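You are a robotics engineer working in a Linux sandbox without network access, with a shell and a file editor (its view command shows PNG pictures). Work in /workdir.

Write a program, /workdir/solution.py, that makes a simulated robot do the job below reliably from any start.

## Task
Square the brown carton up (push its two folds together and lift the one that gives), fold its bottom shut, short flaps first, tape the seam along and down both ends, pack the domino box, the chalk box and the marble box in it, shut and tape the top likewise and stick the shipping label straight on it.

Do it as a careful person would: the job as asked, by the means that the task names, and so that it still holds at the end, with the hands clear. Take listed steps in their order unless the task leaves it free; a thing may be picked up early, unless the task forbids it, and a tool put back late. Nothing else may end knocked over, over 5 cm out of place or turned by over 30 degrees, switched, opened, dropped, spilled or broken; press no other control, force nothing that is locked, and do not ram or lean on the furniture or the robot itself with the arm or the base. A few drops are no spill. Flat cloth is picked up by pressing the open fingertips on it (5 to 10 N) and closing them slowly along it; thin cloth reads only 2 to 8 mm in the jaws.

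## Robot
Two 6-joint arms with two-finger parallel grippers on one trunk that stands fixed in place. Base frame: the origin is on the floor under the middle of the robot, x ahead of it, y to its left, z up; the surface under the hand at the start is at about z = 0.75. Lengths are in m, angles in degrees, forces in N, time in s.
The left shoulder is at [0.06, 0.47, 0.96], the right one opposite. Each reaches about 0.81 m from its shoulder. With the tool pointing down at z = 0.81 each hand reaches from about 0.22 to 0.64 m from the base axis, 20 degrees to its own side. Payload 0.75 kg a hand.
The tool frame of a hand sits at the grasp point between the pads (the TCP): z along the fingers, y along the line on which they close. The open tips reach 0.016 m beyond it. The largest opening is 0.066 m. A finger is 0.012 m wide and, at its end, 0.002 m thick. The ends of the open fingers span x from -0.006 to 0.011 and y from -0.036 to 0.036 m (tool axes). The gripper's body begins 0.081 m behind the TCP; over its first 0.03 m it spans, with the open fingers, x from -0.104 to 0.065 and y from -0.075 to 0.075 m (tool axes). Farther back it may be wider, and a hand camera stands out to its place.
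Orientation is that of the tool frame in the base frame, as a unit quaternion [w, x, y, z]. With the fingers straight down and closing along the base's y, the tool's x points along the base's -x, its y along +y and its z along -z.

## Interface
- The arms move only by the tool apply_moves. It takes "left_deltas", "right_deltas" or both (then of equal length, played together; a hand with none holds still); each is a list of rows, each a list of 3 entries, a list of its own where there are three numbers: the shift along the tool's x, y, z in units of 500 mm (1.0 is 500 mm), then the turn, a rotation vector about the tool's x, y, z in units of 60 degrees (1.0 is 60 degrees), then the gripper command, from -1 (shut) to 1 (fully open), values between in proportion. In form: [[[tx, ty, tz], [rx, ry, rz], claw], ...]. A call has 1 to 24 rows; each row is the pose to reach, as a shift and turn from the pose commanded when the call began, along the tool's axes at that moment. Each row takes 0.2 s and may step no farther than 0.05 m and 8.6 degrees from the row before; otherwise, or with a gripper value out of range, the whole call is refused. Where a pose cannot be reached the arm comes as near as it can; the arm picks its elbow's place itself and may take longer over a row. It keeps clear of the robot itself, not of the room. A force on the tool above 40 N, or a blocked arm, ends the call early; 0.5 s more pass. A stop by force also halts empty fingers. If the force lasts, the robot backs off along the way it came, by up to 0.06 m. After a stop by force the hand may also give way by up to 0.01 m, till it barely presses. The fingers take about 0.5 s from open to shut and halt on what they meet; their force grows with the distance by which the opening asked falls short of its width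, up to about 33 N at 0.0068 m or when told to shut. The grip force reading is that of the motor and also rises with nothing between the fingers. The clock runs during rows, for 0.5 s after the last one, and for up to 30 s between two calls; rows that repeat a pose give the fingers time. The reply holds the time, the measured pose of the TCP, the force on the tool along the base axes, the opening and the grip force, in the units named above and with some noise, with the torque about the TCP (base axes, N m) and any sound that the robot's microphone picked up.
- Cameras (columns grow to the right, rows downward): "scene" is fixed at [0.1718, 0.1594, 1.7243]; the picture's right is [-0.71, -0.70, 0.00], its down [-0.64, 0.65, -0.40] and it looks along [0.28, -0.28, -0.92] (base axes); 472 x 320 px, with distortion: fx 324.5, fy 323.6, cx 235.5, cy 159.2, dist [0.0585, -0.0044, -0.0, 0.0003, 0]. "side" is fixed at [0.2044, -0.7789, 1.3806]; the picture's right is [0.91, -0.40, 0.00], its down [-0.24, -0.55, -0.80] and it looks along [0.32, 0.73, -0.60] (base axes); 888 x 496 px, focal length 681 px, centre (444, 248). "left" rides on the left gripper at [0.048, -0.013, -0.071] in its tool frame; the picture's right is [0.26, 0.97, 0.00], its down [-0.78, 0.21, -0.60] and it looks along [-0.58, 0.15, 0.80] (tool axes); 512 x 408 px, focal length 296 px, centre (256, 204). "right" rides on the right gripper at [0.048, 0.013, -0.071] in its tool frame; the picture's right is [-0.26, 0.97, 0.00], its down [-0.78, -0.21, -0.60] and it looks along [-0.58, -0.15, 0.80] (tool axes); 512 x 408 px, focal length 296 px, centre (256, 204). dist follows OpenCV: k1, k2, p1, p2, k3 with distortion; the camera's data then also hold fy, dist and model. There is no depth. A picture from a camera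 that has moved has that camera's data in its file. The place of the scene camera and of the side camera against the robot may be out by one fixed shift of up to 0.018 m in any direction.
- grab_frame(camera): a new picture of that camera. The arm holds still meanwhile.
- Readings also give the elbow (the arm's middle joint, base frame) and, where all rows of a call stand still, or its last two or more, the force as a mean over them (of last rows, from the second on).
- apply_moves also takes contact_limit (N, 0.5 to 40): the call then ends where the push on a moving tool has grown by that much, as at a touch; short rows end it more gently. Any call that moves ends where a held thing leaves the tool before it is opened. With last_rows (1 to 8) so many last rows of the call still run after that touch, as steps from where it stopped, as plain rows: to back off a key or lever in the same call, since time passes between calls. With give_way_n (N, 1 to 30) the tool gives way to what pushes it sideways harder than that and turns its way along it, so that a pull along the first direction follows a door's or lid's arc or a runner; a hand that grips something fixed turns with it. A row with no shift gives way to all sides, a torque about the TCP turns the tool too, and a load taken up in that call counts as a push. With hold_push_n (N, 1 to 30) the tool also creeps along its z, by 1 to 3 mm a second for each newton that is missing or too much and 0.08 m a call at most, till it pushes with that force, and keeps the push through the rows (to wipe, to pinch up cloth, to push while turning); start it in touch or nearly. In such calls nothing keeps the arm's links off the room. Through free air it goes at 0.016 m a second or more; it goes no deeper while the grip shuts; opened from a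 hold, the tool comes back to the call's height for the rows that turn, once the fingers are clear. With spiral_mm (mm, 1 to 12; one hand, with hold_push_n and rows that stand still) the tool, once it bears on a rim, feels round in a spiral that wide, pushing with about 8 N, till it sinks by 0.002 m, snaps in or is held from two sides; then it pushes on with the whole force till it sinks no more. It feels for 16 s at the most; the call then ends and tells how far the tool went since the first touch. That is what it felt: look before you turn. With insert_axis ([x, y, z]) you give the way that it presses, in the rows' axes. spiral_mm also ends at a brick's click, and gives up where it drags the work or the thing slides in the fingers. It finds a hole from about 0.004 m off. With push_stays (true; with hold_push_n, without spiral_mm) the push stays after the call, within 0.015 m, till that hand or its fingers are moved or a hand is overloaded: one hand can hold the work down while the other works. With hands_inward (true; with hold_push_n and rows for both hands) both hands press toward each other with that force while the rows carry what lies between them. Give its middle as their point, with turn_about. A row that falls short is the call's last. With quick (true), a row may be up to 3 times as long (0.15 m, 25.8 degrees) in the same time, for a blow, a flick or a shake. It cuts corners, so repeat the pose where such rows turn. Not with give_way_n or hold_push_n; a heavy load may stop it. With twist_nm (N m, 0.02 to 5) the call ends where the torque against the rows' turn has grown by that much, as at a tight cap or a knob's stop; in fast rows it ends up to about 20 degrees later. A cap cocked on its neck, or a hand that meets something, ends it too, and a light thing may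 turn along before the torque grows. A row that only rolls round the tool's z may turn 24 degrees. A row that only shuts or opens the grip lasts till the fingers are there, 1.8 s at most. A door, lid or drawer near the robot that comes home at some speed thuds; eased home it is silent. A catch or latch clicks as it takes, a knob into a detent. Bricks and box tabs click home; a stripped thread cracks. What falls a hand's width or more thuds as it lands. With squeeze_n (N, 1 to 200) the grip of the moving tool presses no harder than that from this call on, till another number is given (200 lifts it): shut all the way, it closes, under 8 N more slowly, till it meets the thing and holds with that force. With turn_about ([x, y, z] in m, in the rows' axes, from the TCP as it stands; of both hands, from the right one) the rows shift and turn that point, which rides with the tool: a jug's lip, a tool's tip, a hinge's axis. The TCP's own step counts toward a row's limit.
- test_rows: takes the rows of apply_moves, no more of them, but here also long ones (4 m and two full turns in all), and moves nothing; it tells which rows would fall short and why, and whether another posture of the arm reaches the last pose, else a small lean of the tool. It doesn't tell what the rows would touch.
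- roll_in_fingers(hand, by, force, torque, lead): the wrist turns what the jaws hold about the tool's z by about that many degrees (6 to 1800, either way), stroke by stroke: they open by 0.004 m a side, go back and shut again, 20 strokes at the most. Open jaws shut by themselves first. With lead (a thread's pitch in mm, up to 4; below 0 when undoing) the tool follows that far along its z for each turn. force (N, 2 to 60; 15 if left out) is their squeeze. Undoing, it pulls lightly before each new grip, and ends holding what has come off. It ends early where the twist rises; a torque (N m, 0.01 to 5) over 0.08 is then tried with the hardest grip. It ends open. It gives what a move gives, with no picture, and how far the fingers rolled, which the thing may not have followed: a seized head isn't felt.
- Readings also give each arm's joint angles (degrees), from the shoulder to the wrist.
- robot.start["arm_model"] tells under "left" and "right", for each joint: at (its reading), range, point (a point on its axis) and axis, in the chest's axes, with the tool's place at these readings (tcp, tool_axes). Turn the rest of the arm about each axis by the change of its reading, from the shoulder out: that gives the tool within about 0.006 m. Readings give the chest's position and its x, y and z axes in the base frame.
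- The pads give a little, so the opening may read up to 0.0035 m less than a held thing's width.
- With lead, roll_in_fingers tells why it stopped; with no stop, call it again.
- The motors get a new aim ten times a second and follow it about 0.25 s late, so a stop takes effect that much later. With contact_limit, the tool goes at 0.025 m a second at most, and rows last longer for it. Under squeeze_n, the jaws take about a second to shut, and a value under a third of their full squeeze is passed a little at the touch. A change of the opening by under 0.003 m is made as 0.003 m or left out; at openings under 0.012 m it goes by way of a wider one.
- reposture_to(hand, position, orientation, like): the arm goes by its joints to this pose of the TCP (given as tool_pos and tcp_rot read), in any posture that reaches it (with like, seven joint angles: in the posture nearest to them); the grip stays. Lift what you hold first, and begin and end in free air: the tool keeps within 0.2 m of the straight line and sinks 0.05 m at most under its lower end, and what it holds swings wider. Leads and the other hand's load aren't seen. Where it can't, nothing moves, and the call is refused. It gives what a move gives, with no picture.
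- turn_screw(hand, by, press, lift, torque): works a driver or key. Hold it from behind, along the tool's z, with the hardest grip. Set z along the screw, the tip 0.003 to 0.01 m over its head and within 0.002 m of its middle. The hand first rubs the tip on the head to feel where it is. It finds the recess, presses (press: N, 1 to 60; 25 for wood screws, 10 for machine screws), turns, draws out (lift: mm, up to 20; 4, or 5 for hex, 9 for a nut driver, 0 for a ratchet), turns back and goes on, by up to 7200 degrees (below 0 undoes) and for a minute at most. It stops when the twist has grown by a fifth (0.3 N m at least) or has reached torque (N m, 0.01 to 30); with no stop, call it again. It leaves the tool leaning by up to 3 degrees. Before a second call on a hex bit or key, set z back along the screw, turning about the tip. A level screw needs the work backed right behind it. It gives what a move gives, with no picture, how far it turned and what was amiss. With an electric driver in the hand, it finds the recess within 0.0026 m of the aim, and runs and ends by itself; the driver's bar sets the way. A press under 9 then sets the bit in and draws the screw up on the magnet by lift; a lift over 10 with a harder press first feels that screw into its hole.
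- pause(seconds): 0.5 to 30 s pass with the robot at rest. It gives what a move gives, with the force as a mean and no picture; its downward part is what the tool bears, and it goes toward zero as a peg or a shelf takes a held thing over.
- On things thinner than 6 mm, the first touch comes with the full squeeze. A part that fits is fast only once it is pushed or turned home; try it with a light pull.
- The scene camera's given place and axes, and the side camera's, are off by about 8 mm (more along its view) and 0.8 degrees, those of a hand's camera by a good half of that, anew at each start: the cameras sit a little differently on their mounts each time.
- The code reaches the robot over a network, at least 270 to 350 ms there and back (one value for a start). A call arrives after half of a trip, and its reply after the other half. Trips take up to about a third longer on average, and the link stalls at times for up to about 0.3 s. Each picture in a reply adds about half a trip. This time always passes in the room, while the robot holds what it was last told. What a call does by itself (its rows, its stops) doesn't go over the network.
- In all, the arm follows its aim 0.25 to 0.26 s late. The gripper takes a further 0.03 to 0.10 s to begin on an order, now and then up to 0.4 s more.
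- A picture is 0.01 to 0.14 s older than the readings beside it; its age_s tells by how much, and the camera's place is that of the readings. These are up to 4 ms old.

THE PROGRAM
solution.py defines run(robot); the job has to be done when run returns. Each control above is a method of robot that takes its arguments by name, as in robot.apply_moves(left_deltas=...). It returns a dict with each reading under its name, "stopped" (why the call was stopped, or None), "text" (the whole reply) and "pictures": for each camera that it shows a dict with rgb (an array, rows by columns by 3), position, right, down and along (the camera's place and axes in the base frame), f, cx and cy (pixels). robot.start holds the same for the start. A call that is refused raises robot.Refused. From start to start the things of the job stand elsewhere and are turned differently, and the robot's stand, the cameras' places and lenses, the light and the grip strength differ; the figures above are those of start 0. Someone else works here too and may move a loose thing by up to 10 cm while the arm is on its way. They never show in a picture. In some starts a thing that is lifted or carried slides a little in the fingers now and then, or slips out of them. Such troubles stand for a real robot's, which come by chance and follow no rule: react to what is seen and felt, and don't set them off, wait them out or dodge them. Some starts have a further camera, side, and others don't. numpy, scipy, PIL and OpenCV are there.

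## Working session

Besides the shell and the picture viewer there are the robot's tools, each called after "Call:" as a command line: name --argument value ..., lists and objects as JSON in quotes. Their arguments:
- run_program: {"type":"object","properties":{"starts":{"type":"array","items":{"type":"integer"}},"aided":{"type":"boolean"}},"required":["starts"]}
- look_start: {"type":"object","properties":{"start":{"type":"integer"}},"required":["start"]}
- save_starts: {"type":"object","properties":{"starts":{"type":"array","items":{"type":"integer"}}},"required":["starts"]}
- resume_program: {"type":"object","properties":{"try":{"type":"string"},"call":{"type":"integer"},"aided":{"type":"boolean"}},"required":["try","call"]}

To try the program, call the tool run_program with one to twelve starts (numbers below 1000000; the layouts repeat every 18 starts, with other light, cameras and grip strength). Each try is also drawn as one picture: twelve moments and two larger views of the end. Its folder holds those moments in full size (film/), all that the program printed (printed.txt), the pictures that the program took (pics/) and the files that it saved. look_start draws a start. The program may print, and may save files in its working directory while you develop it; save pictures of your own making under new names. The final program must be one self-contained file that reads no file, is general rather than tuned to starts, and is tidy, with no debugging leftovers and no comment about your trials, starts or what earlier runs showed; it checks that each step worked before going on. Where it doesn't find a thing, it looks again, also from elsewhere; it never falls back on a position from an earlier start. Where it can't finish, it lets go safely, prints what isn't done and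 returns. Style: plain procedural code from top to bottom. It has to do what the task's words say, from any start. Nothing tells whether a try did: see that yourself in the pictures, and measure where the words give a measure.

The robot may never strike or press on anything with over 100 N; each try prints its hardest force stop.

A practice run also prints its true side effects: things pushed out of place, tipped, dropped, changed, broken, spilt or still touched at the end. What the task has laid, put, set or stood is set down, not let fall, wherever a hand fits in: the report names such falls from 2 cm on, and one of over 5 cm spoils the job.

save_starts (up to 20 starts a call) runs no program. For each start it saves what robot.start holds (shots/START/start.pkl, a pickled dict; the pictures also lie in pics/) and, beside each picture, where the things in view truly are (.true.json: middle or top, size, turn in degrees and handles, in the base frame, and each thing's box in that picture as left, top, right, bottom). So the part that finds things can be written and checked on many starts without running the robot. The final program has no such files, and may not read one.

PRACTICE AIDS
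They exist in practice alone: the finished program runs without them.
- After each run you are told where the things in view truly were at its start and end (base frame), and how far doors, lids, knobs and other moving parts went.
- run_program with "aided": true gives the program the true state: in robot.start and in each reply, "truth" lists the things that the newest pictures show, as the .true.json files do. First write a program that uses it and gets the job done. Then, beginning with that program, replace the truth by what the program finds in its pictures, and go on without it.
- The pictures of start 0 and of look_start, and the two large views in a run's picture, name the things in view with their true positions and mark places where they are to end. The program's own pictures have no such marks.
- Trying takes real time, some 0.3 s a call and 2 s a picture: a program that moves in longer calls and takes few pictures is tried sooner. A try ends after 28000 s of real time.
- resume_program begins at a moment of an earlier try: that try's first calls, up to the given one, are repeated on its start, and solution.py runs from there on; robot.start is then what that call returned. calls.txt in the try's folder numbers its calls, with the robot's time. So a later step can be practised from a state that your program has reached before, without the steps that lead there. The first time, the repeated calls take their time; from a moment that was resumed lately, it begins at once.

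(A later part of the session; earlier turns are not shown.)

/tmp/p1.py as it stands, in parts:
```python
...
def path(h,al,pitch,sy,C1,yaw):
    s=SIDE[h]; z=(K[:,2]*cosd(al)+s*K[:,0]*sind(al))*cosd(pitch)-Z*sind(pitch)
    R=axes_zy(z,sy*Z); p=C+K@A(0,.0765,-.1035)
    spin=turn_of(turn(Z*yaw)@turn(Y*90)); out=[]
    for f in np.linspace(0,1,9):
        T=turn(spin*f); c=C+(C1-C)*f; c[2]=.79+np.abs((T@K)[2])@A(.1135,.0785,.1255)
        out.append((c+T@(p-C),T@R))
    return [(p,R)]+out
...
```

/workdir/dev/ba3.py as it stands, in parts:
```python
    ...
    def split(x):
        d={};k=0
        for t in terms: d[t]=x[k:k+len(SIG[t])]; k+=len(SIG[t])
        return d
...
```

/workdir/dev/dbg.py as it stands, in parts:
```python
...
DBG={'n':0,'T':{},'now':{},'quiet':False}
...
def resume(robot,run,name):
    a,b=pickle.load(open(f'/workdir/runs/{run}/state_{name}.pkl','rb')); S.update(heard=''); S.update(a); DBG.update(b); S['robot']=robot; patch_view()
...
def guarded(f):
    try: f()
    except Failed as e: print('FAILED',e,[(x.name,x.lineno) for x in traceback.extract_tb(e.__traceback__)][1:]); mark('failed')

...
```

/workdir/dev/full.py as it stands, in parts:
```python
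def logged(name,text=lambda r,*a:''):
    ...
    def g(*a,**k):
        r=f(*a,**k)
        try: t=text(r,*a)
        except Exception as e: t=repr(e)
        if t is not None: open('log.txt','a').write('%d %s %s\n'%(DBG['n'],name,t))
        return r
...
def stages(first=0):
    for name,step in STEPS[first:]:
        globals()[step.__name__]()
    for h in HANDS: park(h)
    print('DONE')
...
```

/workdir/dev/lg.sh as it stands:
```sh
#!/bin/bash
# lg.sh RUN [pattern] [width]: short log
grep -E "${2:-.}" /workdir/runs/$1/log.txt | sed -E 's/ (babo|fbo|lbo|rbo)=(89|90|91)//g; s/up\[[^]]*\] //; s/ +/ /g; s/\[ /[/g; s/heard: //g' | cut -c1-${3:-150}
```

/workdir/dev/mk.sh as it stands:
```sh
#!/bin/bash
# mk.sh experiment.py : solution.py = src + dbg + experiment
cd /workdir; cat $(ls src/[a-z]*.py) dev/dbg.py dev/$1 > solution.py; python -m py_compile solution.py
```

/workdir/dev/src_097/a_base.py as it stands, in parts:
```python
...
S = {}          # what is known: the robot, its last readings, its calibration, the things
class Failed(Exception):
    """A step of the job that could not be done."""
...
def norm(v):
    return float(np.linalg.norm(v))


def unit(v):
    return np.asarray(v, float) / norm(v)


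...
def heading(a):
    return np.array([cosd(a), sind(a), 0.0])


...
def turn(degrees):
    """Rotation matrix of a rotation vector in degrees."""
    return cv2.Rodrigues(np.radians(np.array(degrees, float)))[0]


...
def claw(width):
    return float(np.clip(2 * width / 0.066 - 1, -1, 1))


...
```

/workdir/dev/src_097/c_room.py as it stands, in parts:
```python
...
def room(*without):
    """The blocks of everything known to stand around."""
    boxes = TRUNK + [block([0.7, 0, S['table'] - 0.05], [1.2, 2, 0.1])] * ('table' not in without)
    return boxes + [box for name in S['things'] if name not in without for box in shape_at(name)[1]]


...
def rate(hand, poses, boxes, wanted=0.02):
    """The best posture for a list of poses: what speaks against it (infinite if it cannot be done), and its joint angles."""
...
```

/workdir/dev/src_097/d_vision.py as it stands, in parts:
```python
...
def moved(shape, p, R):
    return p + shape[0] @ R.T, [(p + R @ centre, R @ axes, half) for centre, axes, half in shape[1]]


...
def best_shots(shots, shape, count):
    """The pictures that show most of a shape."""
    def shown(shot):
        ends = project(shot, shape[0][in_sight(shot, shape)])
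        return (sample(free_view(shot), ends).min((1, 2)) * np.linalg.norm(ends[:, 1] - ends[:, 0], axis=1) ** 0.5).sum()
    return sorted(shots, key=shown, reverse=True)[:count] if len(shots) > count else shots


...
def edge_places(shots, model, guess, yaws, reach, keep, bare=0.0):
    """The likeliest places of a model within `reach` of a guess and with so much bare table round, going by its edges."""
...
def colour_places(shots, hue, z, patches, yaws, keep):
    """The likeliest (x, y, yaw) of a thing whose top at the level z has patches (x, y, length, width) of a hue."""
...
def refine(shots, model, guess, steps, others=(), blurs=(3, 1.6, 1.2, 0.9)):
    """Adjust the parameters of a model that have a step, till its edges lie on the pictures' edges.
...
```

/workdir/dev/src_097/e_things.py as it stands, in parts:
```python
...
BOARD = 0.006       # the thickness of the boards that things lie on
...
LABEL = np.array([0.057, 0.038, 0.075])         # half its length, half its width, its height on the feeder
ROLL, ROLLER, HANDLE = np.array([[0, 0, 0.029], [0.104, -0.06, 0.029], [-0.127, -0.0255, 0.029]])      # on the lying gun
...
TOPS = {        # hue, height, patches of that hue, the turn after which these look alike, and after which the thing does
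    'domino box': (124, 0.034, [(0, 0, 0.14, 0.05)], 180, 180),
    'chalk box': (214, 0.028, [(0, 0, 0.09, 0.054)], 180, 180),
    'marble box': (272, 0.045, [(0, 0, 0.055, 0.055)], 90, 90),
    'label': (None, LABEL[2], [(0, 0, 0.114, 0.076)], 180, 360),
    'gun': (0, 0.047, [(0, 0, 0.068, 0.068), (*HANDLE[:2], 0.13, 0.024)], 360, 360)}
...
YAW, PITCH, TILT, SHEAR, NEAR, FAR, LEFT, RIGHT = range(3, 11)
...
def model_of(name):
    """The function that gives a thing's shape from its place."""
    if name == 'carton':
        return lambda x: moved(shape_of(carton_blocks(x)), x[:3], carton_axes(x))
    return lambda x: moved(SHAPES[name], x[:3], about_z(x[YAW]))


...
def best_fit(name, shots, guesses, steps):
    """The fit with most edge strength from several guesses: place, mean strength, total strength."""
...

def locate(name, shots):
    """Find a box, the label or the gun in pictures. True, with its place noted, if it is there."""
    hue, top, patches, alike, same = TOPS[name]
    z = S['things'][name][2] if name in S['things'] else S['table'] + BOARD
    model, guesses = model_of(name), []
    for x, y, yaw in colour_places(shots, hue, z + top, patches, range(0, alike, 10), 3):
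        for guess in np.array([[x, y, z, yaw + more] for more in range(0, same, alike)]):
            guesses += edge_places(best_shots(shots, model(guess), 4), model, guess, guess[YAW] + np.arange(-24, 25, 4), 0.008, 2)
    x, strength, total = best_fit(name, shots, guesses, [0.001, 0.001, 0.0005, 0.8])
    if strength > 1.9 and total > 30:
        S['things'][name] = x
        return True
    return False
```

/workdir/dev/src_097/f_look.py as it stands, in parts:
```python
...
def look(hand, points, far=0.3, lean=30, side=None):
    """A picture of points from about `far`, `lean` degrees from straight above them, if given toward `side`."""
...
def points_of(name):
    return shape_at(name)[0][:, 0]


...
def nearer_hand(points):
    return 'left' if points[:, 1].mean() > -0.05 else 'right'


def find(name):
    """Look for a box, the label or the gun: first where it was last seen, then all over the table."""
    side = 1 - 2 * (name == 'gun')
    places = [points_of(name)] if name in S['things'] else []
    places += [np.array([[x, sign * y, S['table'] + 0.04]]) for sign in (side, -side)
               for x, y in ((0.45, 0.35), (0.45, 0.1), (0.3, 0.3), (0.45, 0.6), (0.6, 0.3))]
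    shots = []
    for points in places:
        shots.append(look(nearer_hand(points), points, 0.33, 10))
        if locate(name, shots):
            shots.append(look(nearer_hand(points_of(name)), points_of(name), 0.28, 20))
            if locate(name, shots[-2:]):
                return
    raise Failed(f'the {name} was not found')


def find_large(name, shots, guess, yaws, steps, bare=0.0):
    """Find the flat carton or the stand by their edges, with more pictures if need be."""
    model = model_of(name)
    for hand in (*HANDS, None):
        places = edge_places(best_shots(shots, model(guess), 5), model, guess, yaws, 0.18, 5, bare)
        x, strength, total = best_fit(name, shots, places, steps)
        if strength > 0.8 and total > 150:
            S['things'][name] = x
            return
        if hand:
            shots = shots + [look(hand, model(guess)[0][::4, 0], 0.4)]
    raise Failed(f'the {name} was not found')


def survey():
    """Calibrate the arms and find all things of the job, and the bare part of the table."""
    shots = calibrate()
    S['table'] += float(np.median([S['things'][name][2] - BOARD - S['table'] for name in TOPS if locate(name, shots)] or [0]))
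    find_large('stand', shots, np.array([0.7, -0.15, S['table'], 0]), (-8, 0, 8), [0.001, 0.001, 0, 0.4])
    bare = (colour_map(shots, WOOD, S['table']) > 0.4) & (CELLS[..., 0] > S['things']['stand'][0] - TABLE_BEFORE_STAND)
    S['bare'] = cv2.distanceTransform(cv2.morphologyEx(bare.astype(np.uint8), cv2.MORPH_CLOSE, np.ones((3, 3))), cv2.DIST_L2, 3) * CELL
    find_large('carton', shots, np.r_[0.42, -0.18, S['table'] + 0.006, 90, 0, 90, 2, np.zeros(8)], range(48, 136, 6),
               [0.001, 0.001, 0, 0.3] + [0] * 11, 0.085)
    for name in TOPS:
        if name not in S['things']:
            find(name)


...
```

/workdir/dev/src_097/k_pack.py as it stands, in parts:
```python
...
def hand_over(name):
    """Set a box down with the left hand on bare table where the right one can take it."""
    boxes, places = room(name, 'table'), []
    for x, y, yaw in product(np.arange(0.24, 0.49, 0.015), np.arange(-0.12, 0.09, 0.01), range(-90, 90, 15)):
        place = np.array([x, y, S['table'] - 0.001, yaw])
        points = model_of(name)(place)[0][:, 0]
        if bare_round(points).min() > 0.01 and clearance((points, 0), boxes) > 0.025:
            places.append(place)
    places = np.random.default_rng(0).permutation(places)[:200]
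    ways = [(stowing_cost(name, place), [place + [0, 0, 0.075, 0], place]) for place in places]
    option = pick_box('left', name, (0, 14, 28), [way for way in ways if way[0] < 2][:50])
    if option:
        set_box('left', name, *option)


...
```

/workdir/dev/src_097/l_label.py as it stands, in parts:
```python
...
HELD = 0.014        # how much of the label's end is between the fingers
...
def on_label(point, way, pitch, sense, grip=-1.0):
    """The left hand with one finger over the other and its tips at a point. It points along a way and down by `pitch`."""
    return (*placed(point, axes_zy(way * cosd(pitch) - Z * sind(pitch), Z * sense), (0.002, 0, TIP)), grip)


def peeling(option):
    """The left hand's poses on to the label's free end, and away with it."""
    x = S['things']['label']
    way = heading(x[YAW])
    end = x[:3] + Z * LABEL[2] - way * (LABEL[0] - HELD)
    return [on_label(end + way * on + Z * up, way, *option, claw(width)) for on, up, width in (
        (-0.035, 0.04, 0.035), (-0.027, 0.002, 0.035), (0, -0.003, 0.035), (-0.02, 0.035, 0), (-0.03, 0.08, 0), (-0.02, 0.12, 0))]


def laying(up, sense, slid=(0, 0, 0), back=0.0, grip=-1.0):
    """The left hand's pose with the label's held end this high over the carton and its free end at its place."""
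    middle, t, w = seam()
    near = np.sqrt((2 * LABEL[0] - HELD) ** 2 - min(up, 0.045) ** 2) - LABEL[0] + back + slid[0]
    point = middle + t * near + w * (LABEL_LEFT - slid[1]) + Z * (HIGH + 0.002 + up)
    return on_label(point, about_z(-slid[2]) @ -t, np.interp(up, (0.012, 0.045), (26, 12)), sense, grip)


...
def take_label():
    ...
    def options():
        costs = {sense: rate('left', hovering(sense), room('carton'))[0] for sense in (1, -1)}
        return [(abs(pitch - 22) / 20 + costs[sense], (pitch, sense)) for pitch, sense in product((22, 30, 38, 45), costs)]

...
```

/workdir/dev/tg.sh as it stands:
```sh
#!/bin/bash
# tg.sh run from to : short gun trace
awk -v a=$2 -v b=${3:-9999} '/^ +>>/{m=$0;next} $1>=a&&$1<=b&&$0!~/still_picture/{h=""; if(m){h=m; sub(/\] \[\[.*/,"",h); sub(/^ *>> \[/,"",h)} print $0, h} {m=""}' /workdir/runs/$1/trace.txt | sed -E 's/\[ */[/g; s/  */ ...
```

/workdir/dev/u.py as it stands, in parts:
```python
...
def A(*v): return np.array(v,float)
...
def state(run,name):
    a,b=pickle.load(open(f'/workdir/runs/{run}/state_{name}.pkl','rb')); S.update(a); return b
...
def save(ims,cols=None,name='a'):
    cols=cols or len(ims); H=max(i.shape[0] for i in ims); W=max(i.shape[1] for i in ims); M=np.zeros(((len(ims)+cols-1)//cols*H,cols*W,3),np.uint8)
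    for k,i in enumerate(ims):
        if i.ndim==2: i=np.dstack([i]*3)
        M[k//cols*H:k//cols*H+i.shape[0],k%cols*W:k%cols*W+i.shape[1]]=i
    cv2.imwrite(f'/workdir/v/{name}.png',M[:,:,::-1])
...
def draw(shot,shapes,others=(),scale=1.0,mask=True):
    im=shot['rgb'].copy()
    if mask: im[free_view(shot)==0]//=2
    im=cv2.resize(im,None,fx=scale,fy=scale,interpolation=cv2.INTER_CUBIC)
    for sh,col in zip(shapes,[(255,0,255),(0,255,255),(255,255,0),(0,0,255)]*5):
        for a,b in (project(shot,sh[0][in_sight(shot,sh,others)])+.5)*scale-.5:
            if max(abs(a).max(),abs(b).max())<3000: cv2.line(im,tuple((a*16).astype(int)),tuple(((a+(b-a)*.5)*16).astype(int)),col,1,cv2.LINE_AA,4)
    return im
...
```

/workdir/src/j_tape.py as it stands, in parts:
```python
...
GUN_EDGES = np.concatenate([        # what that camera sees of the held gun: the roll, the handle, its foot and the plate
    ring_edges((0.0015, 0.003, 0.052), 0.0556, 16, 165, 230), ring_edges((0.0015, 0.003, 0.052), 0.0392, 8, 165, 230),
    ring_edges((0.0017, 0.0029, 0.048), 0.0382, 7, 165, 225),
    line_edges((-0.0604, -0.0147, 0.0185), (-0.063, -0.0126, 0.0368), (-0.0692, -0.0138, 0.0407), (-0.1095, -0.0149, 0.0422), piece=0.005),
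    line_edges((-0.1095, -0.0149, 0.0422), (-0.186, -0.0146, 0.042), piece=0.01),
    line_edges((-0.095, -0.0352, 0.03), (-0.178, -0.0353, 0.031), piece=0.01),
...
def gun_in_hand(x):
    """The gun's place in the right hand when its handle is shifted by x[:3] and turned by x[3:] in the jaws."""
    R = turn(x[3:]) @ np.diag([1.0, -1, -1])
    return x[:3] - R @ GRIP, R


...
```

```bash
cd /workdir; python - <<'E'
import re
p='src/e_things.py'; s=open(p).read()
old=s[s.index('def locate(name, shots):'):]
new='''def likeliest(name, shots):
    """The likeliest place of a box, the label or the gun in pictures, with its edges' mean and total strength."""
    hue, top, patches, alike, same = TOPS[name]
    z = S['things'][name][2] if name in S['things'] else S['table'] + BOARD
    model, guesses = model_of(name), []
    for x, y, yaw in colour_places(shots, hue, z + top, patches, range(0, alike, 10), 3):
        for guess in np.array([[x, y, z, yaw + more] for more in range(0, same, alike)]):
            guesses += edge_places(best_shots(shots, model(guess), 4), model, guess, guess[YAW] + np.arange(-24, 25, 4), 0.008, 2)
    return best_fit(name, shots, guesses, [0.001, 0.001, 0.0005, 0.8])


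def locate(name, shots):
    """True, with its place noted, if a box, the label or the gun shows clearly in the pictures."""
    x, strength, total = likeliest(name, shots)
    if strength > 1.9 and total > 30:
        S['things'][name] = x
        return True
    return False
'''
open(p,'w').write(s.replace(old,new))
p='src/f_look.py'; s=open(p).read()
old=s[s.index('def find(name):'):s.index('def find_large')]
new='''def find(name, shots=()):
    """Look for a box, the label or the gun: where it was last seen, wherever pictures hint at it, and all over the table."""
    def closer(x):
        points = model_of(name)(x)[0][:, 0]
        views = [look(nearer_hand(points), points, 0.33, 10), look(nearer_hand(points), points, 0.28, 25)]
        shots.extend(views)
        return locate(name, views)

    side, shots, tried = 1 - 2 * (name == 'gun'), list(shots), []
    if name in S['things']:
        shots.append(look(nearer_hand(points_of(name)), points_of(name), 0.33, 10))
    for sign, (x, y) in product((side, -side), ((0.45, 0.35), (0.42, 0.08), (0.6, 0.12), (0.3, 0.3), (0.45, 0.6), (0.6, 0.35))):
        hint, strength, _ = likeliest(name, shots)
        if strength > 1.2 and all(norm(hint[:2] - other[:2]) > 0.02 for other in tried):
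            tried.append(hint)
            if closer(hint):
                return
        points = np.array([[x, sign * y, S['table'] + 0.04]])
        shots.append(look(nearer_hand(points), points, 0.33, 10))
    raise Failed(f'the {name} was not found')


'''
s=s.replace(old,new).replace("""        if name not in S['things']:
            find(name)""","""        if name not in S['things']:
            find(name, shots)""")
open(p,'w').write(s)
p='src/k_pack.py'; s=open(p).read()
s=s.replace("[place + [0, 0, 0.075, 0], place]","[place + [0, 0, LABEL[2] + 0.04, 0], place]")
open(p,'w').write(s)
E
cat > dev/q23.py <<'E'
exec(open('/workdir/dev/u.py').read())
state('098_start42','close_end2')
for yaw,xy in ((196,(.375,.312)),(177,(.363,.310))):
  S['things']['label']=A(*xy,.757,yaw)
  for pitch in (22,30,38,45,52):
    o=[]
    for swing in (-30,-20,-10,0,10,20,30):
        x=S['things']['label']; way=heading(x[YAW]); end=x[:3]+Z*LABEL[2]-way*(LABEL[0]-HELD)
        c=[]
        for sense in (1,-1):
            poses=[on_label(end+way*on+Z*up,heading(x[YAW]+swing),pitch,sense,claw(width)) for on,up,width in ((-0.035, 0.04, 0.035), (-0.027, 0.002, 0.035), (0, -0.003, 0.035), (-0.02, 0.035, 0), (-0.03, 0.08, 0), (-0.02, 0.12, 0))]
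            c.append(rate('left',poses,room('label'))[0])
        o.append('%4.1f/%4.1f'%tuple(c))
    print(yaw,pitch,o)
for swing in (-30,-20,-10,0,10,20,30): print(swing,[round(rate('left',[laying(up,sense,(0,0,-swing)) for up in (.1,.045,.012)],room('carton'))[0],1) for sense in(1,-1)])
E
python dev/q23.py
```

```text
196 22 [' inf/ inf', ' inf/ inf', ' inf/ inf', ' inf/ inf', ' inf/ inf', ' inf/ inf', ' 0.4/ 0.5']
196 30 [' inf/ inf', ' inf/ inf', ' inf/ inf', ' inf/ inf', ' inf/ inf', ' 0.8/ 0.8', ' 0.2/ 0.2']
196 38 [' inf/ inf', ' inf/ inf', ' inf/ inf', ' inf/ inf', ' 0.9/ 0.9', ' 0.3/ 0.3', ' 0.1/ 0.1']
196 45 [' inf/ inf', ' inf/ inf', ' inf/ inf', ' 0.8/ 0.9', ' 0.3/ 0.3', ' 0.1/ 0.1', ' 0.1/ 0.1']
196 52 [' 1.0/ 1.0', ' 0.8/ 0.8', ' 0.5/ 0.5', ' 0.2/ 0.2', ' 0.1/ 0.1', ' 0.1/ 0.1', ' 0.1/ 0.1']
177 22 [' inf/ inf', ' inf/ inf', ' inf/ inf', ' inf/ inf', ' inf/ inf', ' inf/ inf', ' inf/ inf']
177 30 [' inf/ inf', ' inf/ inf', ' inf/ inf', ' inf/ inf', ' inf/ inf', ' inf/ inf', ' inf/ inf']
177 38 [' inf/ inf', ' inf/ inf', ' inf/ inf', ' inf/ inf', ' inf/ inf', ' inf/ inf', ' 0.5/ 0.6']
177 45 [' inf/ inf', ' inf/ inf', ' inf/ inf', ' inf/ inf', ' inf/ inf', ' 0.5/ 0.6', ' 0.2/ 0.2']
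177 52 [' 1.0/ 1.0', ' 1.0/ 1.1', ' 0.9/ 0.9', ' 0.6/ 0.7', ' 0.3/ 0.4', ' 0.1/ 0.1', ' 0.1/ 0.1']
-30 [np.float64(1.1), np.float64(1.1)]
-20 [np.float64(0.1), np.float64(0.3)]
-10 [np.float64(0.1), np.float64(0.3)]
0 [np.float64(0.1), np.float64(0.3)]
10 [np.float64(0.1), np.float64(0.4)]
20 [inf, np.float64(1.3)]
30 [inf, inf]
```

```bash
cd /workdir; python - <<'E'
p='src/l_label.py'; s=open(p).read()
s=s.replace("""    x = S['things']['label']
    way = heading(x[YAW])
    end = x[:3] + Z * LABEL[2] - way * (LABEL[0] - HELD)
    return [on_label(end + way * on + Z * up, way, *option, claw(width)) for on, up, width in (""","""    x, (pitch, sense, swing) = S['things']['label'], option
    way = heading(x[YAW])
    end = x[:3] + Z * LABEL[2] - way * (LABEL[0] - HELD)
    return [on_label(end + way * on + Z * up, heading(x[YAW] + swing), pitch, sense, claw(width)) for on, up, width in (""")
s=s.replace("""        return [(abs(pitch - 22) / 20 + costs[sense], (pitch, sense)) for pitch, sense in product((22, 30, 38, 45), costs)]""",
"""        return [(abs(pitch - 22) / 20 + costs[sense] + abs(swing) / 15, (pitch, sense, swing))
                for pitch, sense, swing in product((22, 30, 38, 45, 52), costs, (0, 10, -10))]""")
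open(p,'w').write(s)
E
cat dev/full.py > dev/e70.py; cat >> dev/e70.py <<'E'
logged('reach_for',lambda r,*a:(a[0],r if a[0]=='label' else ''))
def run(robot):
    resume(robot,'098_start42','close_end2'); DBG['quiet']=True
    guarded(lambda:stages(5))
E
bash dev/mk.sh e70.py
```

```text
(no output)
```

Call:
resume_program --try "098_start42" --call 524 --aided true

```text
start 42: the program ran to its end; ended at 1298 s after 67 calls; force stops 0; side effects: none; picture: runs/099_start42/film.png
truly, at the start (base frame, m): brown carton middle [0.438, -0.065, 0.752], turned -86.0 degrees; domino box middle [0.583, 0.37, 0.773], turned 103.0 degrees; brown carton inside top [0.393, -0.068, 0.828], turned -86.0 degrees; chalk box middle [0.489, 0.37, 0.77], turned 110.0 degrees; marble box middle [0.514, 0.262, 0.778], turned 114.0 degrees; shipping label middle [0.375, 0.312, 0.831], turned 106.0 degrees; brown carton left bottom flap middle [0.351, -0.036, 0.758], turned to 0.0 degrees (shut 90.0, open 0.0); brown carton front bottom flap middle [0.349, -0.071, 0.752], turned to 0.0 degrees (shut 90.0, open 0.0); brown carton left wall middle [0.435, -0.03, 0.758], turned to 2.0 degrees (shut 90.0, open 0.0); brown carton back bottom flap middle [0.36, -0.221, 0.761], turned to 0.0 degrees (shut 90.0, open 0.0); brown carton left top flap middle [0.52, -0.024, 0.758], turned to 0.0 degrees (shut 90.0, open 0.0); brown carton back wall middle [0.448, -0.215, 0.761], turned to 178.0 degrees (shut 90.0, open 0.0); label feeder middle [0.35, 0.305, 0.793], turned 106.0 degrees; brown carton front top flap middle [0.526, -0.059, 0.752], turned to 0.0 degrees (shut 90.0, open 0.0); brown carton back top flap middle [0.537, -0.209, 0.761], turned to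 0.0 degrees (shut 90.0, open 0.0); black packing board middle [0.481, 0.305, 0.753], turned 106.0 degrees
truly, at the end (base frame, m): brown carton middle [0.359, -0.236, 0.802], turned 156.0 degrees; domino box middle [0.359, -0.152, 0.774], turned 157.0 degrees; brown carton inside top [0.39, -0.166, 0.758], turned 156.0 degrees; chalk box middle [0.356, -0.151, 0.805], turned -24.0 degrees; marble box middle [0.455, -0.195, 0.78], turned 66.0 degrees; shipping label middle [0.399, -0.135, 0.855], turned -112.0 degrees; label feeder middle [0.35, 0.305, 0.793], turned 105.0 degrees; brown carton front top flap middle [0.375, -0.201, 0.853], turned to 90.3 degrees (shut 90.0, open 0.0); brown carton right top flap middle [0.32, -0.134, 0.849], turned to 90.0 degrees (shut 90.0, open 0.0); red tape gun middle [0.431, -0.459, 0.785], turned 13.0 degrees; brown carton left top flap middle [0.454, -0.196, 0.849], turned to 90.0 degrees (shut 90.0, open 0.0); green side board middle [0.421, -0.474, 0.753], turned -86.0 degrees; brown carton back top flap middle [0.4, -0.128, 0.853], turned to 90.3 degrees (shut 90.0, open 0.0); brown carton front bottom flap middle [0.375, -0.201, 0.752], turned to 90.0 degrees (shut 90.0, open 0.0); brown carton right wall middle [0.285, -0.12, 0.802], turned to 87.4 degrees (shut 90.0, open 0.0); black packing board middle [0.481, 0.305, 0.753], turned 106.0 degrees
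truly, parts that move: brown carton left bottom flap turns from 90 (shut) to 0 (open) degrees: 0 at the start, 0 to 102.5 on the way, 89.7 at the end; brown carton front bottom flap turns from 90 (shut) to 0 (open) degrees: 0 at the start, -1.5 to 90.3 on the way, 90 at the end; brown carton left wall turns from 90 (shut) to 0 (open) degrees: 2 at the start, 2 to 135 on the way, 87.4 at the end; brown carton back bottom flap turns from 90 (shut) to 0 (open) degrees: 0 at the start, -1.7 to 90.3 on the way, 90 at the end; brown carton left top flap turns from 90 (shut) to 0 (open) degrees: 0 at the start, 0 to 104 on the way, 90 at the end; brown carton back wall turns from 90 (shut) to 0 (open) degrees: 178 at the start, 45 to 178 on the way, 92.6 at the end; brown carton front top flap turns from 90 (shut) to 0 (open) degrees: 0 at the start, -67.4 to 90.3 on the way, 90.3 at the end; brown carton back top flap turns from 90 (shut) to 0 (open) degrees: 0 at the start, -62.1 to 90.3 on the way, 90.3 at the end
DONE
```

```bash
cd /workdir; cat runs/099_start42/log.txt | cut -c1-220; bash dev/tg.sh 098_start31 183 225 200; bash dev/lg.sh 098_start31 'see_gun|roll_tape|start_tape|taped|tape_shown' 200
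```

```text
536 still_there label
539 reach_for ('label', (52, 1, 0))
552 see_label (array([ 0.0095, -0.0009, -1.0458]), (array([-17.,  28., 126.]), -114.0, 28, [0.904, 0.951], 'C[ 387 -165  802] y-23.8 up[ 0'))
589 see_label (array([-0.0017,  0.0003,  2.4647]), (array([ 1., 32., 53.]), -112.0, 0, [0.854, 0.855], 'C[ 387 -165  802] y-23.8 up[ 0'))
183 take_gun R [550 -434 1260] e[34 36 -188] F[0 0 -8] g22.0 | 385 -157 876 y-24.8 piv-4 inp-0 tool[180 33 -12] carton[-187 -87 517] 
184 take_gun R [518 -470 1447] e[1 0 -1] F[1 -1 -8] g22.0 | 385 -157 876 y-24.8 piv-6 inp-0 tool[191 30 -15] carton[-259 -196 381] 
185 reposture | 385 -157 876 y-24.8 piv-5 inp-0 tool[191 29 -14] carton[-289 -183 211] 
186 take_gun R [506 -343 1334] e[1 -1 2] F[0 0 -8] g22.0 | 385 -156 876 y-24.8 piv-5 inp1 tool[190 30 -16] carton[-173 -100 267] 
187 start_tape R [585 -235 1185] e[1 0 2] F[-9 0 -6] g22.0 | 385 -156 876 y-24.8 piv-4 inp0 tool[188 27 -18] carton[-156 18 128] 
190 start_tape R [585 -239 1047] e[1 0 3] F[1 0 -1] g22.0 | 385 -156 876 y-24.8 piv-5 inp-0 tool[188 28 -19] carton[-145 -6 -6] 
191 roll_tape R [571 -236 1046] e[1 -1 2] F[12 -1 -7] g24.0 | 385 -156 876 y-24.8 piv-4 inp-9 tool[192 -1 -15] carton[-127 -6 -7] 
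192 roll_tape R [569 -236 1083] e[-1 1 -1] F[4 -2 -9] g25.3 | 385 -156 876 y-24.8 piv-3 inp-14 tool[192 -18 -15] carton[-127 -7 27] 
193 roll_tape R [569 -237 1045] e[-1 0 1] F[6 -1 -1] g26.0 | 385 -156 876 y-24.8 piv-3 inp-15 tool[192 -22 -15] carton[-126 -6 -10] 'rip'
194 roll_tape R [569 -237 1081] e[0 1 -2] F[3 -1 -8] g27.5 | 384 -156 876 y-24.8 piv-3 inp-19 tool[191 -37 -14] carton[-126 -7 26] 'rip'
195 start_tape R [569 -239 1098] e[0 -1 -2] F[6 -2 -8] g28.0 | 384 -156 876 y-24.8 piv-3 inp-20 tool[190 -41 -15] carton[-126 -9 43] 'rip'
196 start_tape R [576 -234 1136] e[0 1 0] F[0 0 -9] g21.7 | 385 -156 876 y-24.8 piv-1 inp1 tool[198 29 -7] carton[-129 6 74] 
199 start_tape R [554 -230 1140] e[3 0 1] F[10 1 -4] g21.7 | 385 -156 876 y-24.8 piv-1 inp1 tool[199 31 -7] carton[-126 3 72] 
200 start_tape R [473 -191 1144] e[1 0 3] F[8 2 -2] g21.7 | 385 -156 876 y-24.8 piv-1 inp0 tool[200 30 -6] carton[-102 7 65] 
201 roll_tape R [470 -191 1143] e[-2 0 18] F[3 2 19] g21.7 | 385 -156 876 y-24.7 piv-2 inp1 tool[199 32 -11] carton[-100 8 65] 'rip'
202 roll_tape R [384 -154 1125] e[-1 -1 2] F[7 2 6] g24.8 | 385 -156 876 y-24.7 piv-1 inp-11 tool[200 -10 -7] carton[-77 2 64] 'rip'
203 lift_off L [324 -61 1000] e[0 -1 1] F[3 -7 0] g44.2 | 385 -156 876 y-24.8 piv-2 inp-12 tool[201 -11 -9] carton[-78 0 64] 
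204 travel L [410 -91 986] e[1 1 -4] F[-10 10 -2] g0.0 | 385 -156 876 y-24.8 piv-2 inp-12 tool[201 -11 -9] carton[-78 0 64] 
205 set_on L [410 -92 949] e[1 0 -3] F[3 -3 4] g0.0 | 385 -156 876 y-24.8 piv-2 inp-12 tool[201 -11 -9] carton[-78 0 64] 
206 set_on L [411 -93 949] e[2 -1 5] F[6 -6 7] g0.0 | 385 -156 876 y-24.8 piv-1 inp-12 tool[201 -13 -9] carton[-79 1 64] 
207 set_on L [409 -93 948] e[0 -1 4] F[4 -4 24] g0.0 | 385 -156 876 y-24.8 piv-2 inp-12 tool[200 -11 -9] carton[-77 0 64] 
208 roll_tape R [384 -153 1125] e[-2 0 1] F[-4 -2 5] g24.8 | 385 -156 876 y-24.8 piv-2 inp-12 tool[200 -11 -10] carton[-77 2 64] 
209 roll_tape R [257 -97 1105] e[32 -14 -4] F[5 4 2] g25.0 | 385 -156 876 y-24.8 piv-1 inp-13 tool[200 -13 -7] carton[25 1 65] 'rip, rip, rip'
210 roll_tape R [226 -83 1101] e[1 0 -8] F[3 3 2] g25.0 | 385 -156 876 y-24.8 piv-1 inp-12 tool[201 -13 -7] carton[53 0 64] 'rip'
211 cut_tape R [188 -68 1094] e[2 -2 -7] F[2 -3 4] g24.8 | 385 -156 876 y-24.8 piv-1 inp-12 tool[201 -14 -6] carton[84 1 65] 'rip'
212 cut_tape R [171 -59 1104] e[0 0 3] F[-1 -4 -4] g22.0 | 385 -156 876 y-24.8 piv-3 inp1 tool[200 32 -15] carton[119 -2 61] 
213 cut_tape R [136 -43 1077] e[0 1 2] F[1 -3 -2] g21.7 | 385 -156 876 y-24.8 piv-3 inp2 tool[200 34 -13] carton[130 1 56] 
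214 cut_tape R [139 -44 1043] e[-1 2 4] F[0 2 1] g21.7 | 385 -156 876 y-24.8 piv-3 inp2 tool[200 34 -13] carton[127 3 22] 
215 roll_tape R [152 -50 1040] e[-1 1 0] F[-3 8 -7] g26.7 | 385 -156 876 y-24.8 piv-1 inp19 tool[185 92 -9] carton[126 4 3] 'snap, rip'
216 roll_tape R [152 -50 1007] e[-1 1 5] F[-5 5 1] g28.0 | 385 -156 876 y-24.8 piv-2 inp22 tool[179 102 -10] carton[126 5 -30] 
217 roll_tape R [156 -51 1039] e[3 0 -1] F[-4 2 -10] g28.5 | 385 -156 876 y-24.6 piv-2 inp23 tool[178 105 -10] carton[126 1 -2] 
218 roll_tape R [151 -50 1008] e[-2 2 5] F[-6 5 1] g30.0 | 385 -156 876 y-24.7 piv-2 inp25 tool[173 113 -11] carton[128 4 -30] 
219 roll_tape R [154 -51 1039] e[1 1 -1] F[-6 3 -12] g30.2 | 386 -157 876 y-24.6 piv-2 inp25 tool[175 113 -10] carton[126 0 -1] 
220 roll_tape R [152 -50 1006] e[-1 2 4] F[-8 5 1] g30.2 | 396 -163 876 y-21.5 piv-2 inp25 tool[173 114 -10] carton[126 5 -20] 
221 cut_tape R [176 -60 1050] e[0 2 0] F[1 0 -9] g25.5 | 396 -163 876 y-21.5 piv-1 inp15 tool[192 77 -7] carton[210 9 -31] 'snap'
222 cut_tape R [176 -60 1051] e[0 2 1] F[0 -1 -9] g25.3 | 396 -163 876 y-21.5 piv-1 inp15 tool[192 77 -7] carton[211 9 -31] 
223 cut_tape R [209 -73 1174] e[0 3 0] F[0 1 -9] g24.8 | 396 -163 876 y-21.5 piv-0 inp12 tool[197 68 -6] carton[185 10 91] 
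224 lift_off L [447 0 1048] e[-2 0 4] F[-2 1 -3] g0.0 | 396 -163 876 y-21.6 piv-0 inp12 tool[197 68 -5] carton[184 11 92] 
225 travel L [279 366 1007] e[1 -2 1] F[5 -2 2] g0.0 | 396 -163 876 y-21.6 piv-0 inp13 tool[197 69 -5] carton[184 12 94] 
189 see_gun [187.6 34.5 -10.4] piv -2.3 G piv-5 inp1 tool[188 29 -20] carton[-155 17 128]
194 roll_tape [-126. 34.] 6.0 rip G piv-3 inp-19 tool[191 -37 -14] carton[-126 -7 26]
198 see_gun [181.3 34.5 -5.8] piv -2.6 G piv-1 inp1 tool[197 30 -7] carton[-129 6 77]
200 start_tape True G piv-1 inp0 tool[200 30 -6] carton[-102 7 65]
202 roll_tape [-25. 64.] 8.7 rip G piv-1 inp-11 tool[200 -10 -7] carton[-77 2 64]
210 roll_tape [98. 64.] 8.7 rip, rip, riprip G piv-1 inp-12 tool[201 -13 -7] carton[53 0 64]
220 roll_tape [126. -8.] False G piv-2 inp25 tool[173 114 -10] carton[126 5 -20]
244 tape_shown [0, -2, 0]
247 tape_shown [61, 60, 59]
247 tape_shown [54, 62, 63, 64, 64, 65, 65, 46, 47, 47, 47, 48, 48, 46, 47, 46, 46, 44, 45, 47, -1]
247 taped False
278 see_gun [187.6 34.5 -11. ] piv -2.6 G piv-6 inp1 tool[187 29 -23] carton[-157 11 131]
283 roll_tape [-126. 34.] 6.0 rip G piv-4 inp-19 tool[192 -36 -16] carton[-125 -12 30]
287 see_gun [180.2 34.5 -3.9] piv -2.6 G piv-1 inp1 tool[197 30 -9] carton[-132 2 80]
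289 start_tape True G piv-2 inp1 tool[199 32 -11] carton[-101 -1 66]
291 roll_tape [-25. 64.] 8.7 rip G piv-3 inp-10 tool[201 -3 -13] carton[-74 -7 64]
299 roll_tape [98. 64.] 8.7 rip, rip, riprip G piv-4 inp-11 tool[201 -8 -15] carton[54 -11 65]
309 roll_tape [126. -8.] False G piv-2 inp24 tool[175 109 -10] carton[128 1 -14]
331 tape_shown [1, 1, 0]
334 tape_shown [60, 57, 57]
334 tape_shown [45, 61, 62, 63, 63, 65, 65, 65, 49, 47, 48, 49, 49, 49, 47, 47, 45, 43, 44, 48, 11]
334 taped False
366 see_gun [184.3 34.5 -15.1] piv -3.6 G piv-7 inp0 tool[186 27 -30] carton[-160 -3 133]
373 roll_tape [-126. 34.] False G piv-4 inp-22 tool[189 -46 -20] carton[-126 -20 30]
376 see_gun [182.3 34.5 -10. ] piv -3.0 G piv-1 inp-0 tool[199 27 -11] carton[-152 -1 53]
381 roll_tape [-126. 34.] 5.8 rip G piv0 inp-18 tool[201 -37 -8] carton[-126 -9 17]
385 see_gun [182.2 34.5 -8.1] piv -2.2 G piv1 inp-1 tool[208 25 -6] carton[-136 -1 68]
387 start_tape True G piv1 inp0 tool[210 30 -6] carton[-112 1 64]
395 roll_tape [-25. 64.] 12.6 rip G piv3 inp-20 tool[219 -45 3] carton[-127 -5 39]
```

```bash
cd /workdir; cat dev/q11.py | head -60
```

```text
exec(open('/workdir/dev/u.py').read())
import sys
G=pickle.load(open('dev/gunshots.pkl','rb')); G=[s for s in G if s['t'][0]<5.5]
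m=lambda *p:[A(*q)*.001 for q in p]
NEW=np.concatenate([ring_edges((0.0015, 0.003, 0.052), 0.0556, 16, 165, 230), ring_edges((0.0015, 0.003, 0.052), 0.0392, 8, 165, 230),ring_edges((0.0017, 0.0029, 0.048), 0.0382, 7, 165, 225),
 line_edges(*m((-60.4,-14.7,18.5),(-63,-12.6,36.8),(-69.2,-13.8,40.7),(-109.5,-14.9,42.2)),piece=.005),line_edges(*m((-109.5,-14.9,42.2),(-186,-14.6,42)),piece=.01),
 line_edges(*m((-95,-35.2,30),(-178,-35.3,31)),piece=.01),line_edges(*m((-191,-18,42.2),(-191,-33,41.8)),piece=.004),
 line_edges(*m((-57.5,-13.8,13),(-57.5,-35,13)),piece=.005),line_edges(*m((-35,-41.9,4.5),(-76,-37.8,4.3)),piece=.005)])
E=dict(old=GUN_EDGES,new=NEW)[sys.argv[1]]
for shot in G:
    p,R=shot['tool']; old=shot['run']<'089'
    def model(x):
        at, axes = gun_in_hand(x); return moved((E, []), p + R @ at, R @ axes)
    fits = [refine([shot], model, (slide-.004*old, 0, deep+.004*old, -1.5, 12-5*old - swung, 0), (0.0004, 0.0001, 0.0003, 0.2, 0.3, 0.15),
                   blurs=(4, 2.5, 1.6, 1)) for slide, deep, swung in product((-0.001, 0.005, 0.012), (-0.002, 0.002), (0,3,6,9))]
    x,mm,tot=max(fits,key=lambda f:f[2]); at,ax=gun_in_hand(x); at2,ax2=gun_in_hand(x*[1,0,1,0,1,0])
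    print(shot['run'],shot['n'],'piv %5.1f fit %5.1f'%(shot['t'][0],-x[4]),'lat %5.1f (%5.1f) len %5.1f'%((at+ax@ROLLER)[2]*1000-shot['t'][2][2],(at2+ax2@ROLLER)[2]*1000-shot['t'][2][2],(at+ax@ROLLER)[0]*1000-shot['t'][2][0]),'%.2f %.0f'%(mm,tot))
```

```bash
cd /workdir; cat > dev/q24.py <<'E'
exec(open('/workdir/dev/u.py').read())
import re
# collect all see_gun shots with truth from runs >=093
G=[]
for d in sorted(glob.glob('/workdir/runs/09[3-9]_start*')):
    if not os.path.exists(d+'/log.txt'): continue
    for l in open(d+'/log.txt'):
        w=l.split()
        if len(w)>1 and w[1]=='see_gun':
            f=d+'/shot_%03d.pkl'%int(w[0])
            if not os.path.exists(f): continue
            s=pickle.load(open(f,'rb')); g=s['truth'].get('red tape gun')
            if not g: continue
            p,R=s['tool']; dd=unit(np.array(g['centre'])-g['handles'][0]); z=unit(R[:,2]-dd*(dd@R[:,2])); a=turn(z*10.3)@dd; b=np.cross(-z,a)
            O,K=np.array(g['centre'])+a*.037+b*.009+z*.029,np.column_stack([a,b,-z])
            est=A(*map(float,re.search(r'\[([^]]*)\]',l).group(1).split()))
            s.pop('free',None)
            G.append(dict(s,run=d[-11:],masks=[],est=est,true=R.T@(O+K@ROLLER-p)*1000,piv=np.degrees(np.arcsin(K[:,0]@R[:,2])),epiv=float(l.split('piv')[1].split()[0])))
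pickle.dump(G,open('/workdir/dev/gunshots2.pkl','wb'))
for k,s in enumerate(G): print(k,s['run'],s['n'],s['est'][[0,2]].round(),(s['est']-s['true'])[[0,2]].round(),round(s['piv']),s['epiv'],end=' | ' if k%2==0 else '\n')
E
python dev/q24.py | sed -E 's/ +/ /g'
```

```text
0 093_start24 177 [187. -46.] [1. 6.] -10 -11.4 | 1 093_start24 184 [197. -40.] [-0. 10.] -9 -9.8
2 093_start24 260 [179. -53.] [ 0. 11.] -15 -16.0 | 3 093_start24 270 [198. -16.] [ 2. 20.] -5 -6.0
4 093_start24 277 [204. -11.] [-6. 21.] -4 -4.7 | 5 093_start24 323 [182. -41.] [0. 9.] -11 -11.6
6 093_start24 333 [199. -18.] [ 1. 16.] -5 -5.8 | 7 093_start24 340 [184. -24.] [-27. 4.] -3 -8.3
8 094_start24 177 [184. -30.] [ 0. 13.] -7 -7.8 | 9 094_start24 186 [195. -23.] [ 1. 12.] -4 -4.8
10 095_start10 210 [184. -24.] [-6. 4.] -7 -6.3 | 11 095_start10 217 [189. -13.] [-6. 10.] -5 -3.2
12 095_start10 520 [184. -26.] [-7. 4.] -8 -6.8 | 13 095_start10 527 [191. -26.] [-5. -2.] -5 -5.7
14 095_start10 604 [187. -25.] [-5. -2.] -6 -6.2 | 15 095_start10 611 [192. -20.] [-4. 0.] -5 -4.6
16 095_start11 193 [187. -24.] [ 0. -2.] -5 -5.0 | 17 095_start11 200 [191. -20.] [ 0. -3.] -3 -3.5
18 095_start11 268 [183. -25.] [ 0. -4.] -6 -6.6 | 19 095_start11 275 [187. -22.] [ 1. -1.] -5 -5.2
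20 095_start11 344 [186. -26.] [ 0. -2.] -6 -6.3 | 21 095_start11 351 [190. -23.] [ 1. -2.] -5 -5.1
22 095_start11 420 [186. -25.] [ 1. -2.] -7 -6.4 | 23 095_start11 427 [190. -21.] [ 0. -3.] -5 -4.8
24 095_start12 191 [185. -22.] [ 0. -4.] -6 -5.4 | 25 095_start12 198 [188. -18.] [-0. -5.] -4 -4.1
26 095_start12 277 [184. -20.] [ 0. -5.] -6 -5.4 | 27 095_start12 284 [186. -18.] [-0. -4.] -5 -4.6
28 095_start12 358 [183. -20.] [ 0. -4.] -6 -5.6 | 29 095_start12 365 [186. -20.] [ 0. -5.] -5 -5.1
30 095_start12 435 [184. -21.] [-0. -6.] -6 -6.1 | 31 095_start12 442 [188. -18.] [ 0. -6.] -5 -4.9
32 /095_start8 180 [183. -16.] [0. 2.] -4 -3.6 | 33 /095_start8 187 [188. -8.] [1. 3.] -1 -0.5
34 /096_start8 498 [184. -20.] [-0. -1.] -5 -5.4 | 35 /096_start8 505 [191. -14.] [1. 1.] -4 -3.4
36 097_start14 181 [185. -16.] [3. 1.] -4 -4.2 | 37 097_start14 188 [190. -11.] [3. 2.] -3 -2.4
38 097_start14 471 [186. -19.] [ 3. -1.] -4 -4.2 | 39 097_start14 478 [192. -16.] [ 3. -1.] -3 -2.6
40 097_start15 196 [186. -15.] [1. 0.] -4 -3.9 | 41 097_start15 203 [192. -9.] [1. 2.] -2 -2.1
42 097_start15 489 [187. -16.] [ 1. -0.] -4 -4.0 | 43 097_start15 496 [193. -7.] [1. 1.] -1 -1.0
44 097_start16 181 [186. -22.] [0. 2.] -6 -5.4 | 45 097_start16 188 [189. -17.] [0. 4.] -5 -3.4
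46 097_start16 469 [184. -22.] [0. 1.] -6 -5.7 | 47 097_start16 476 [188. -20.] [-0. 2.] -5 -4.9
48 097_start29 193 [185. -28.] [ 0. -1.] -8 -7.0 | 49 097_start29 200 [188. -28.] [ 0. -4.] -6 -6.6
50 097_start29 523 [185. -28.] [ 1. -1.] -7 -6.9 | 51 097_start29 530 [189. -26.] [-0. -2.] -6 -6.0
52 097_start30 193 [190. -29.] [-0. -2.] -7 -6.4 | 53 097_start30 200 [195. -30.] [ 0. -7.] -6 -6.1
54 097_start30 488 [186. -30.] [-1. -5.] -7 -6.9 | 55 097_start30 495 [189. -25.] [-1. -4.] -5 -5.2
56 097_start31 191 [182. -24.] [-7. -1.] -5 -7.7 | 57 097_start31 200 [195. -12.] [-2. 7.] -4 -3.2
58 097_start31 269 [185. -12.] [-3. 12.] -6 -2.4 | 59 097_start31 278 [196. -1.] [-2. 6.] 0 -0.9
60 097_start31 345 [186. -20.] [-5. 5.] -6 -5.3 | 61 097_start31 354 [196. -4.] [-2. 9.] -2 -1.7
62 097_start31 393 [186. -19.] [-3. 5.] -6 -5.4 | 63 097_start31 402 [196. -8.] [-3. 9.] -3 -3.1
64 098_start25 195 [188. -7.] [0. 9.] -4 -1.4 | 65 098_start25 204 [200. -6.] [ 1. -1.] 0 -0.7
66 098_start25 499 [178. -5.] [-1. 16.] -6 -1.0 | 67 098_start25 506 [186. 3.] [0. 1.] 2 1.1
68 098_start31 189 [188. -10.] [0. 9.] -5 -2.3 | 69 098_start31 198 [181. -6.] [-16. 1.] -1 -2.6
70 098_start31 278 [188. -11.] [ 0. 12.] -6 -2.6 | 71 098_start31 287 [180. -4.] [-17. 5.] -1 -2.6
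72 098_start31 366 [184. -15.] [-2. 15.] -7 -3.6 | 73 098_start31 376 [182. -10.] [-17. 1.] -1 -3.0
74 098_start31 385 [182. -8.] [-25. -2.] 1 -2.2 | 75 098_start36 193 [185. -19.] [ 2. -11.] -5 -5.2
76 098_start36 200 [189. -14.] [ 1. -8.] -4 -3.3 | 77 098_start36 497 [185. -20.] [ 2. -10.] -6 -5.4
78 098_start36 504 [190. -17.] [ 2. -8.] -5 -4.0 | 79 098_start37 184 [186. -11.] [ 3. -9.] -1 -0.9
80 098_start37 191 [188. -9.] [ 0. -11.] 0 -2.0 | 81 098_start37 477 [184. -19.] [-1. -6.] -5 -4.7
82 098_start37 484 [190. -16.] [ 1. -9.] -3 -3.6 | 83 098_start40 192 [184. -24.] [-1. 7.] -7 -6.5
84 098_start40 199 [188. -23.] [-1. 6.] -6 -5.8 | 85 098_start40 496 [185. -24.] [-1. 7.] -6 -6.5
86 098_start40 503 [189. -20.] [-2. 8.] -5 -5.1 | 87 098_start42 181 [185. -20.] [-0. 13.] -5 -5.0
88 098_start42 188 [192. -12.] [-1. 11.] -2 -2.5 | 89 098_start42 473 [186. -19.] [-1. 13.] -5 -4.6
90 098_start42 480 [194. -11.] [-1. 14.] -2 -1.9 | 91 098_start43 194 [180. -21.] [-2. 4.] -8 -6.8
92 098_start43 201 [184. -16.] [-3. 4.] -6 -5.0 | 93 098_start43 485 [185. -18.] [-2. 3.] -6 -5.4
94 098_start43 492 [190. -11.] [-2. 4.] -4 -3.1 | 
```

```bash
cd /workdir; cat > dev/q25.py <<'E'
exec(open('/workdir/dev/u.py').read())
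G=pickle.load(open('dev/gunshots2.pkl','rb'))
ims=[]
for k in map(int,sys.argv[1:]):
    shot=G[k]; p,R=shot['tool']
    def model(x):
        at, axes = gun_in_hand(x); return moved((GUN_EDGES, []), p + R @ at, R @ axes)
    fits=[]
    for slide,piv in product((-.008,-.003,.003,.009,.015,.021),(0,3,6)):
        x,m,t=refine([shot],model,(slide,0,0,-1.5,piv,0),(0.0004, 0.0001, 0.0003, 0.2, 0.3, 0.15),blurs=(4,2.5,1.6,1))
        at,ax=gun_in_hand(x); fits.append((round(t),round((at+ax@ROLLER)[0]*1000+2),round(x[4],1),x))
    fits.sort(key=lambda f:-f[0]); print(k,shot['true'].round(),round(shot['piv']),[f[:3] for f in fits[:9]])
    ims.append(draw(shot,[model(fits[0][3])],scale=1.4,mask=False))
save(ims,2)
E
python dev/q25.py 68 69 57 74 | sed 's/np.float64//g'
```

```text
68 [188.  29. -20.] -5 [(101, 187, (1.5)), (99, 188, (2.2)), (99, 188, (2.2)), (99, 188, (2.1)), (98, 188, (2.0)), (88, 185, (3.0)), (88, 186, (3.9)), (88, 186, (3.9)), (88, 187, (4.8))]
69 [197.  30.  -7.] -1 [(100, 180, (3.2)), (98, 181, (2.7)), (88, 190, (5.2)), (87, 196, (4.5)), (86, 190, (5.2)), (84, 181, (2.8)), (84, 199, (-1.4)), (83, 183, (-0.6)), (83, 184, (-0.4))]
57 [197.  27. -19.] -4 [(88, 195, (3.9)), (85, 196, (2.3)), (84, 173, (8.6)), (84, 196, (2.2)), (83, 193, (6.1)), (83, 192, (8.1)), (81, 182, (8.1)), (80, 183, (1.0)), (80, 184, (1.0))]
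74 [208.  25.  -6.] 1 [(76, 182, (0.7)), (76, 183, (4.3)), (76, 189, (4.9)), (75, 182, (1.5)), (75, 188, (2.1)), (75, 183, (4.2)), (71, 193, (3.6)), (70, 197, (4.0)), (70, 197, (4.4))]
```

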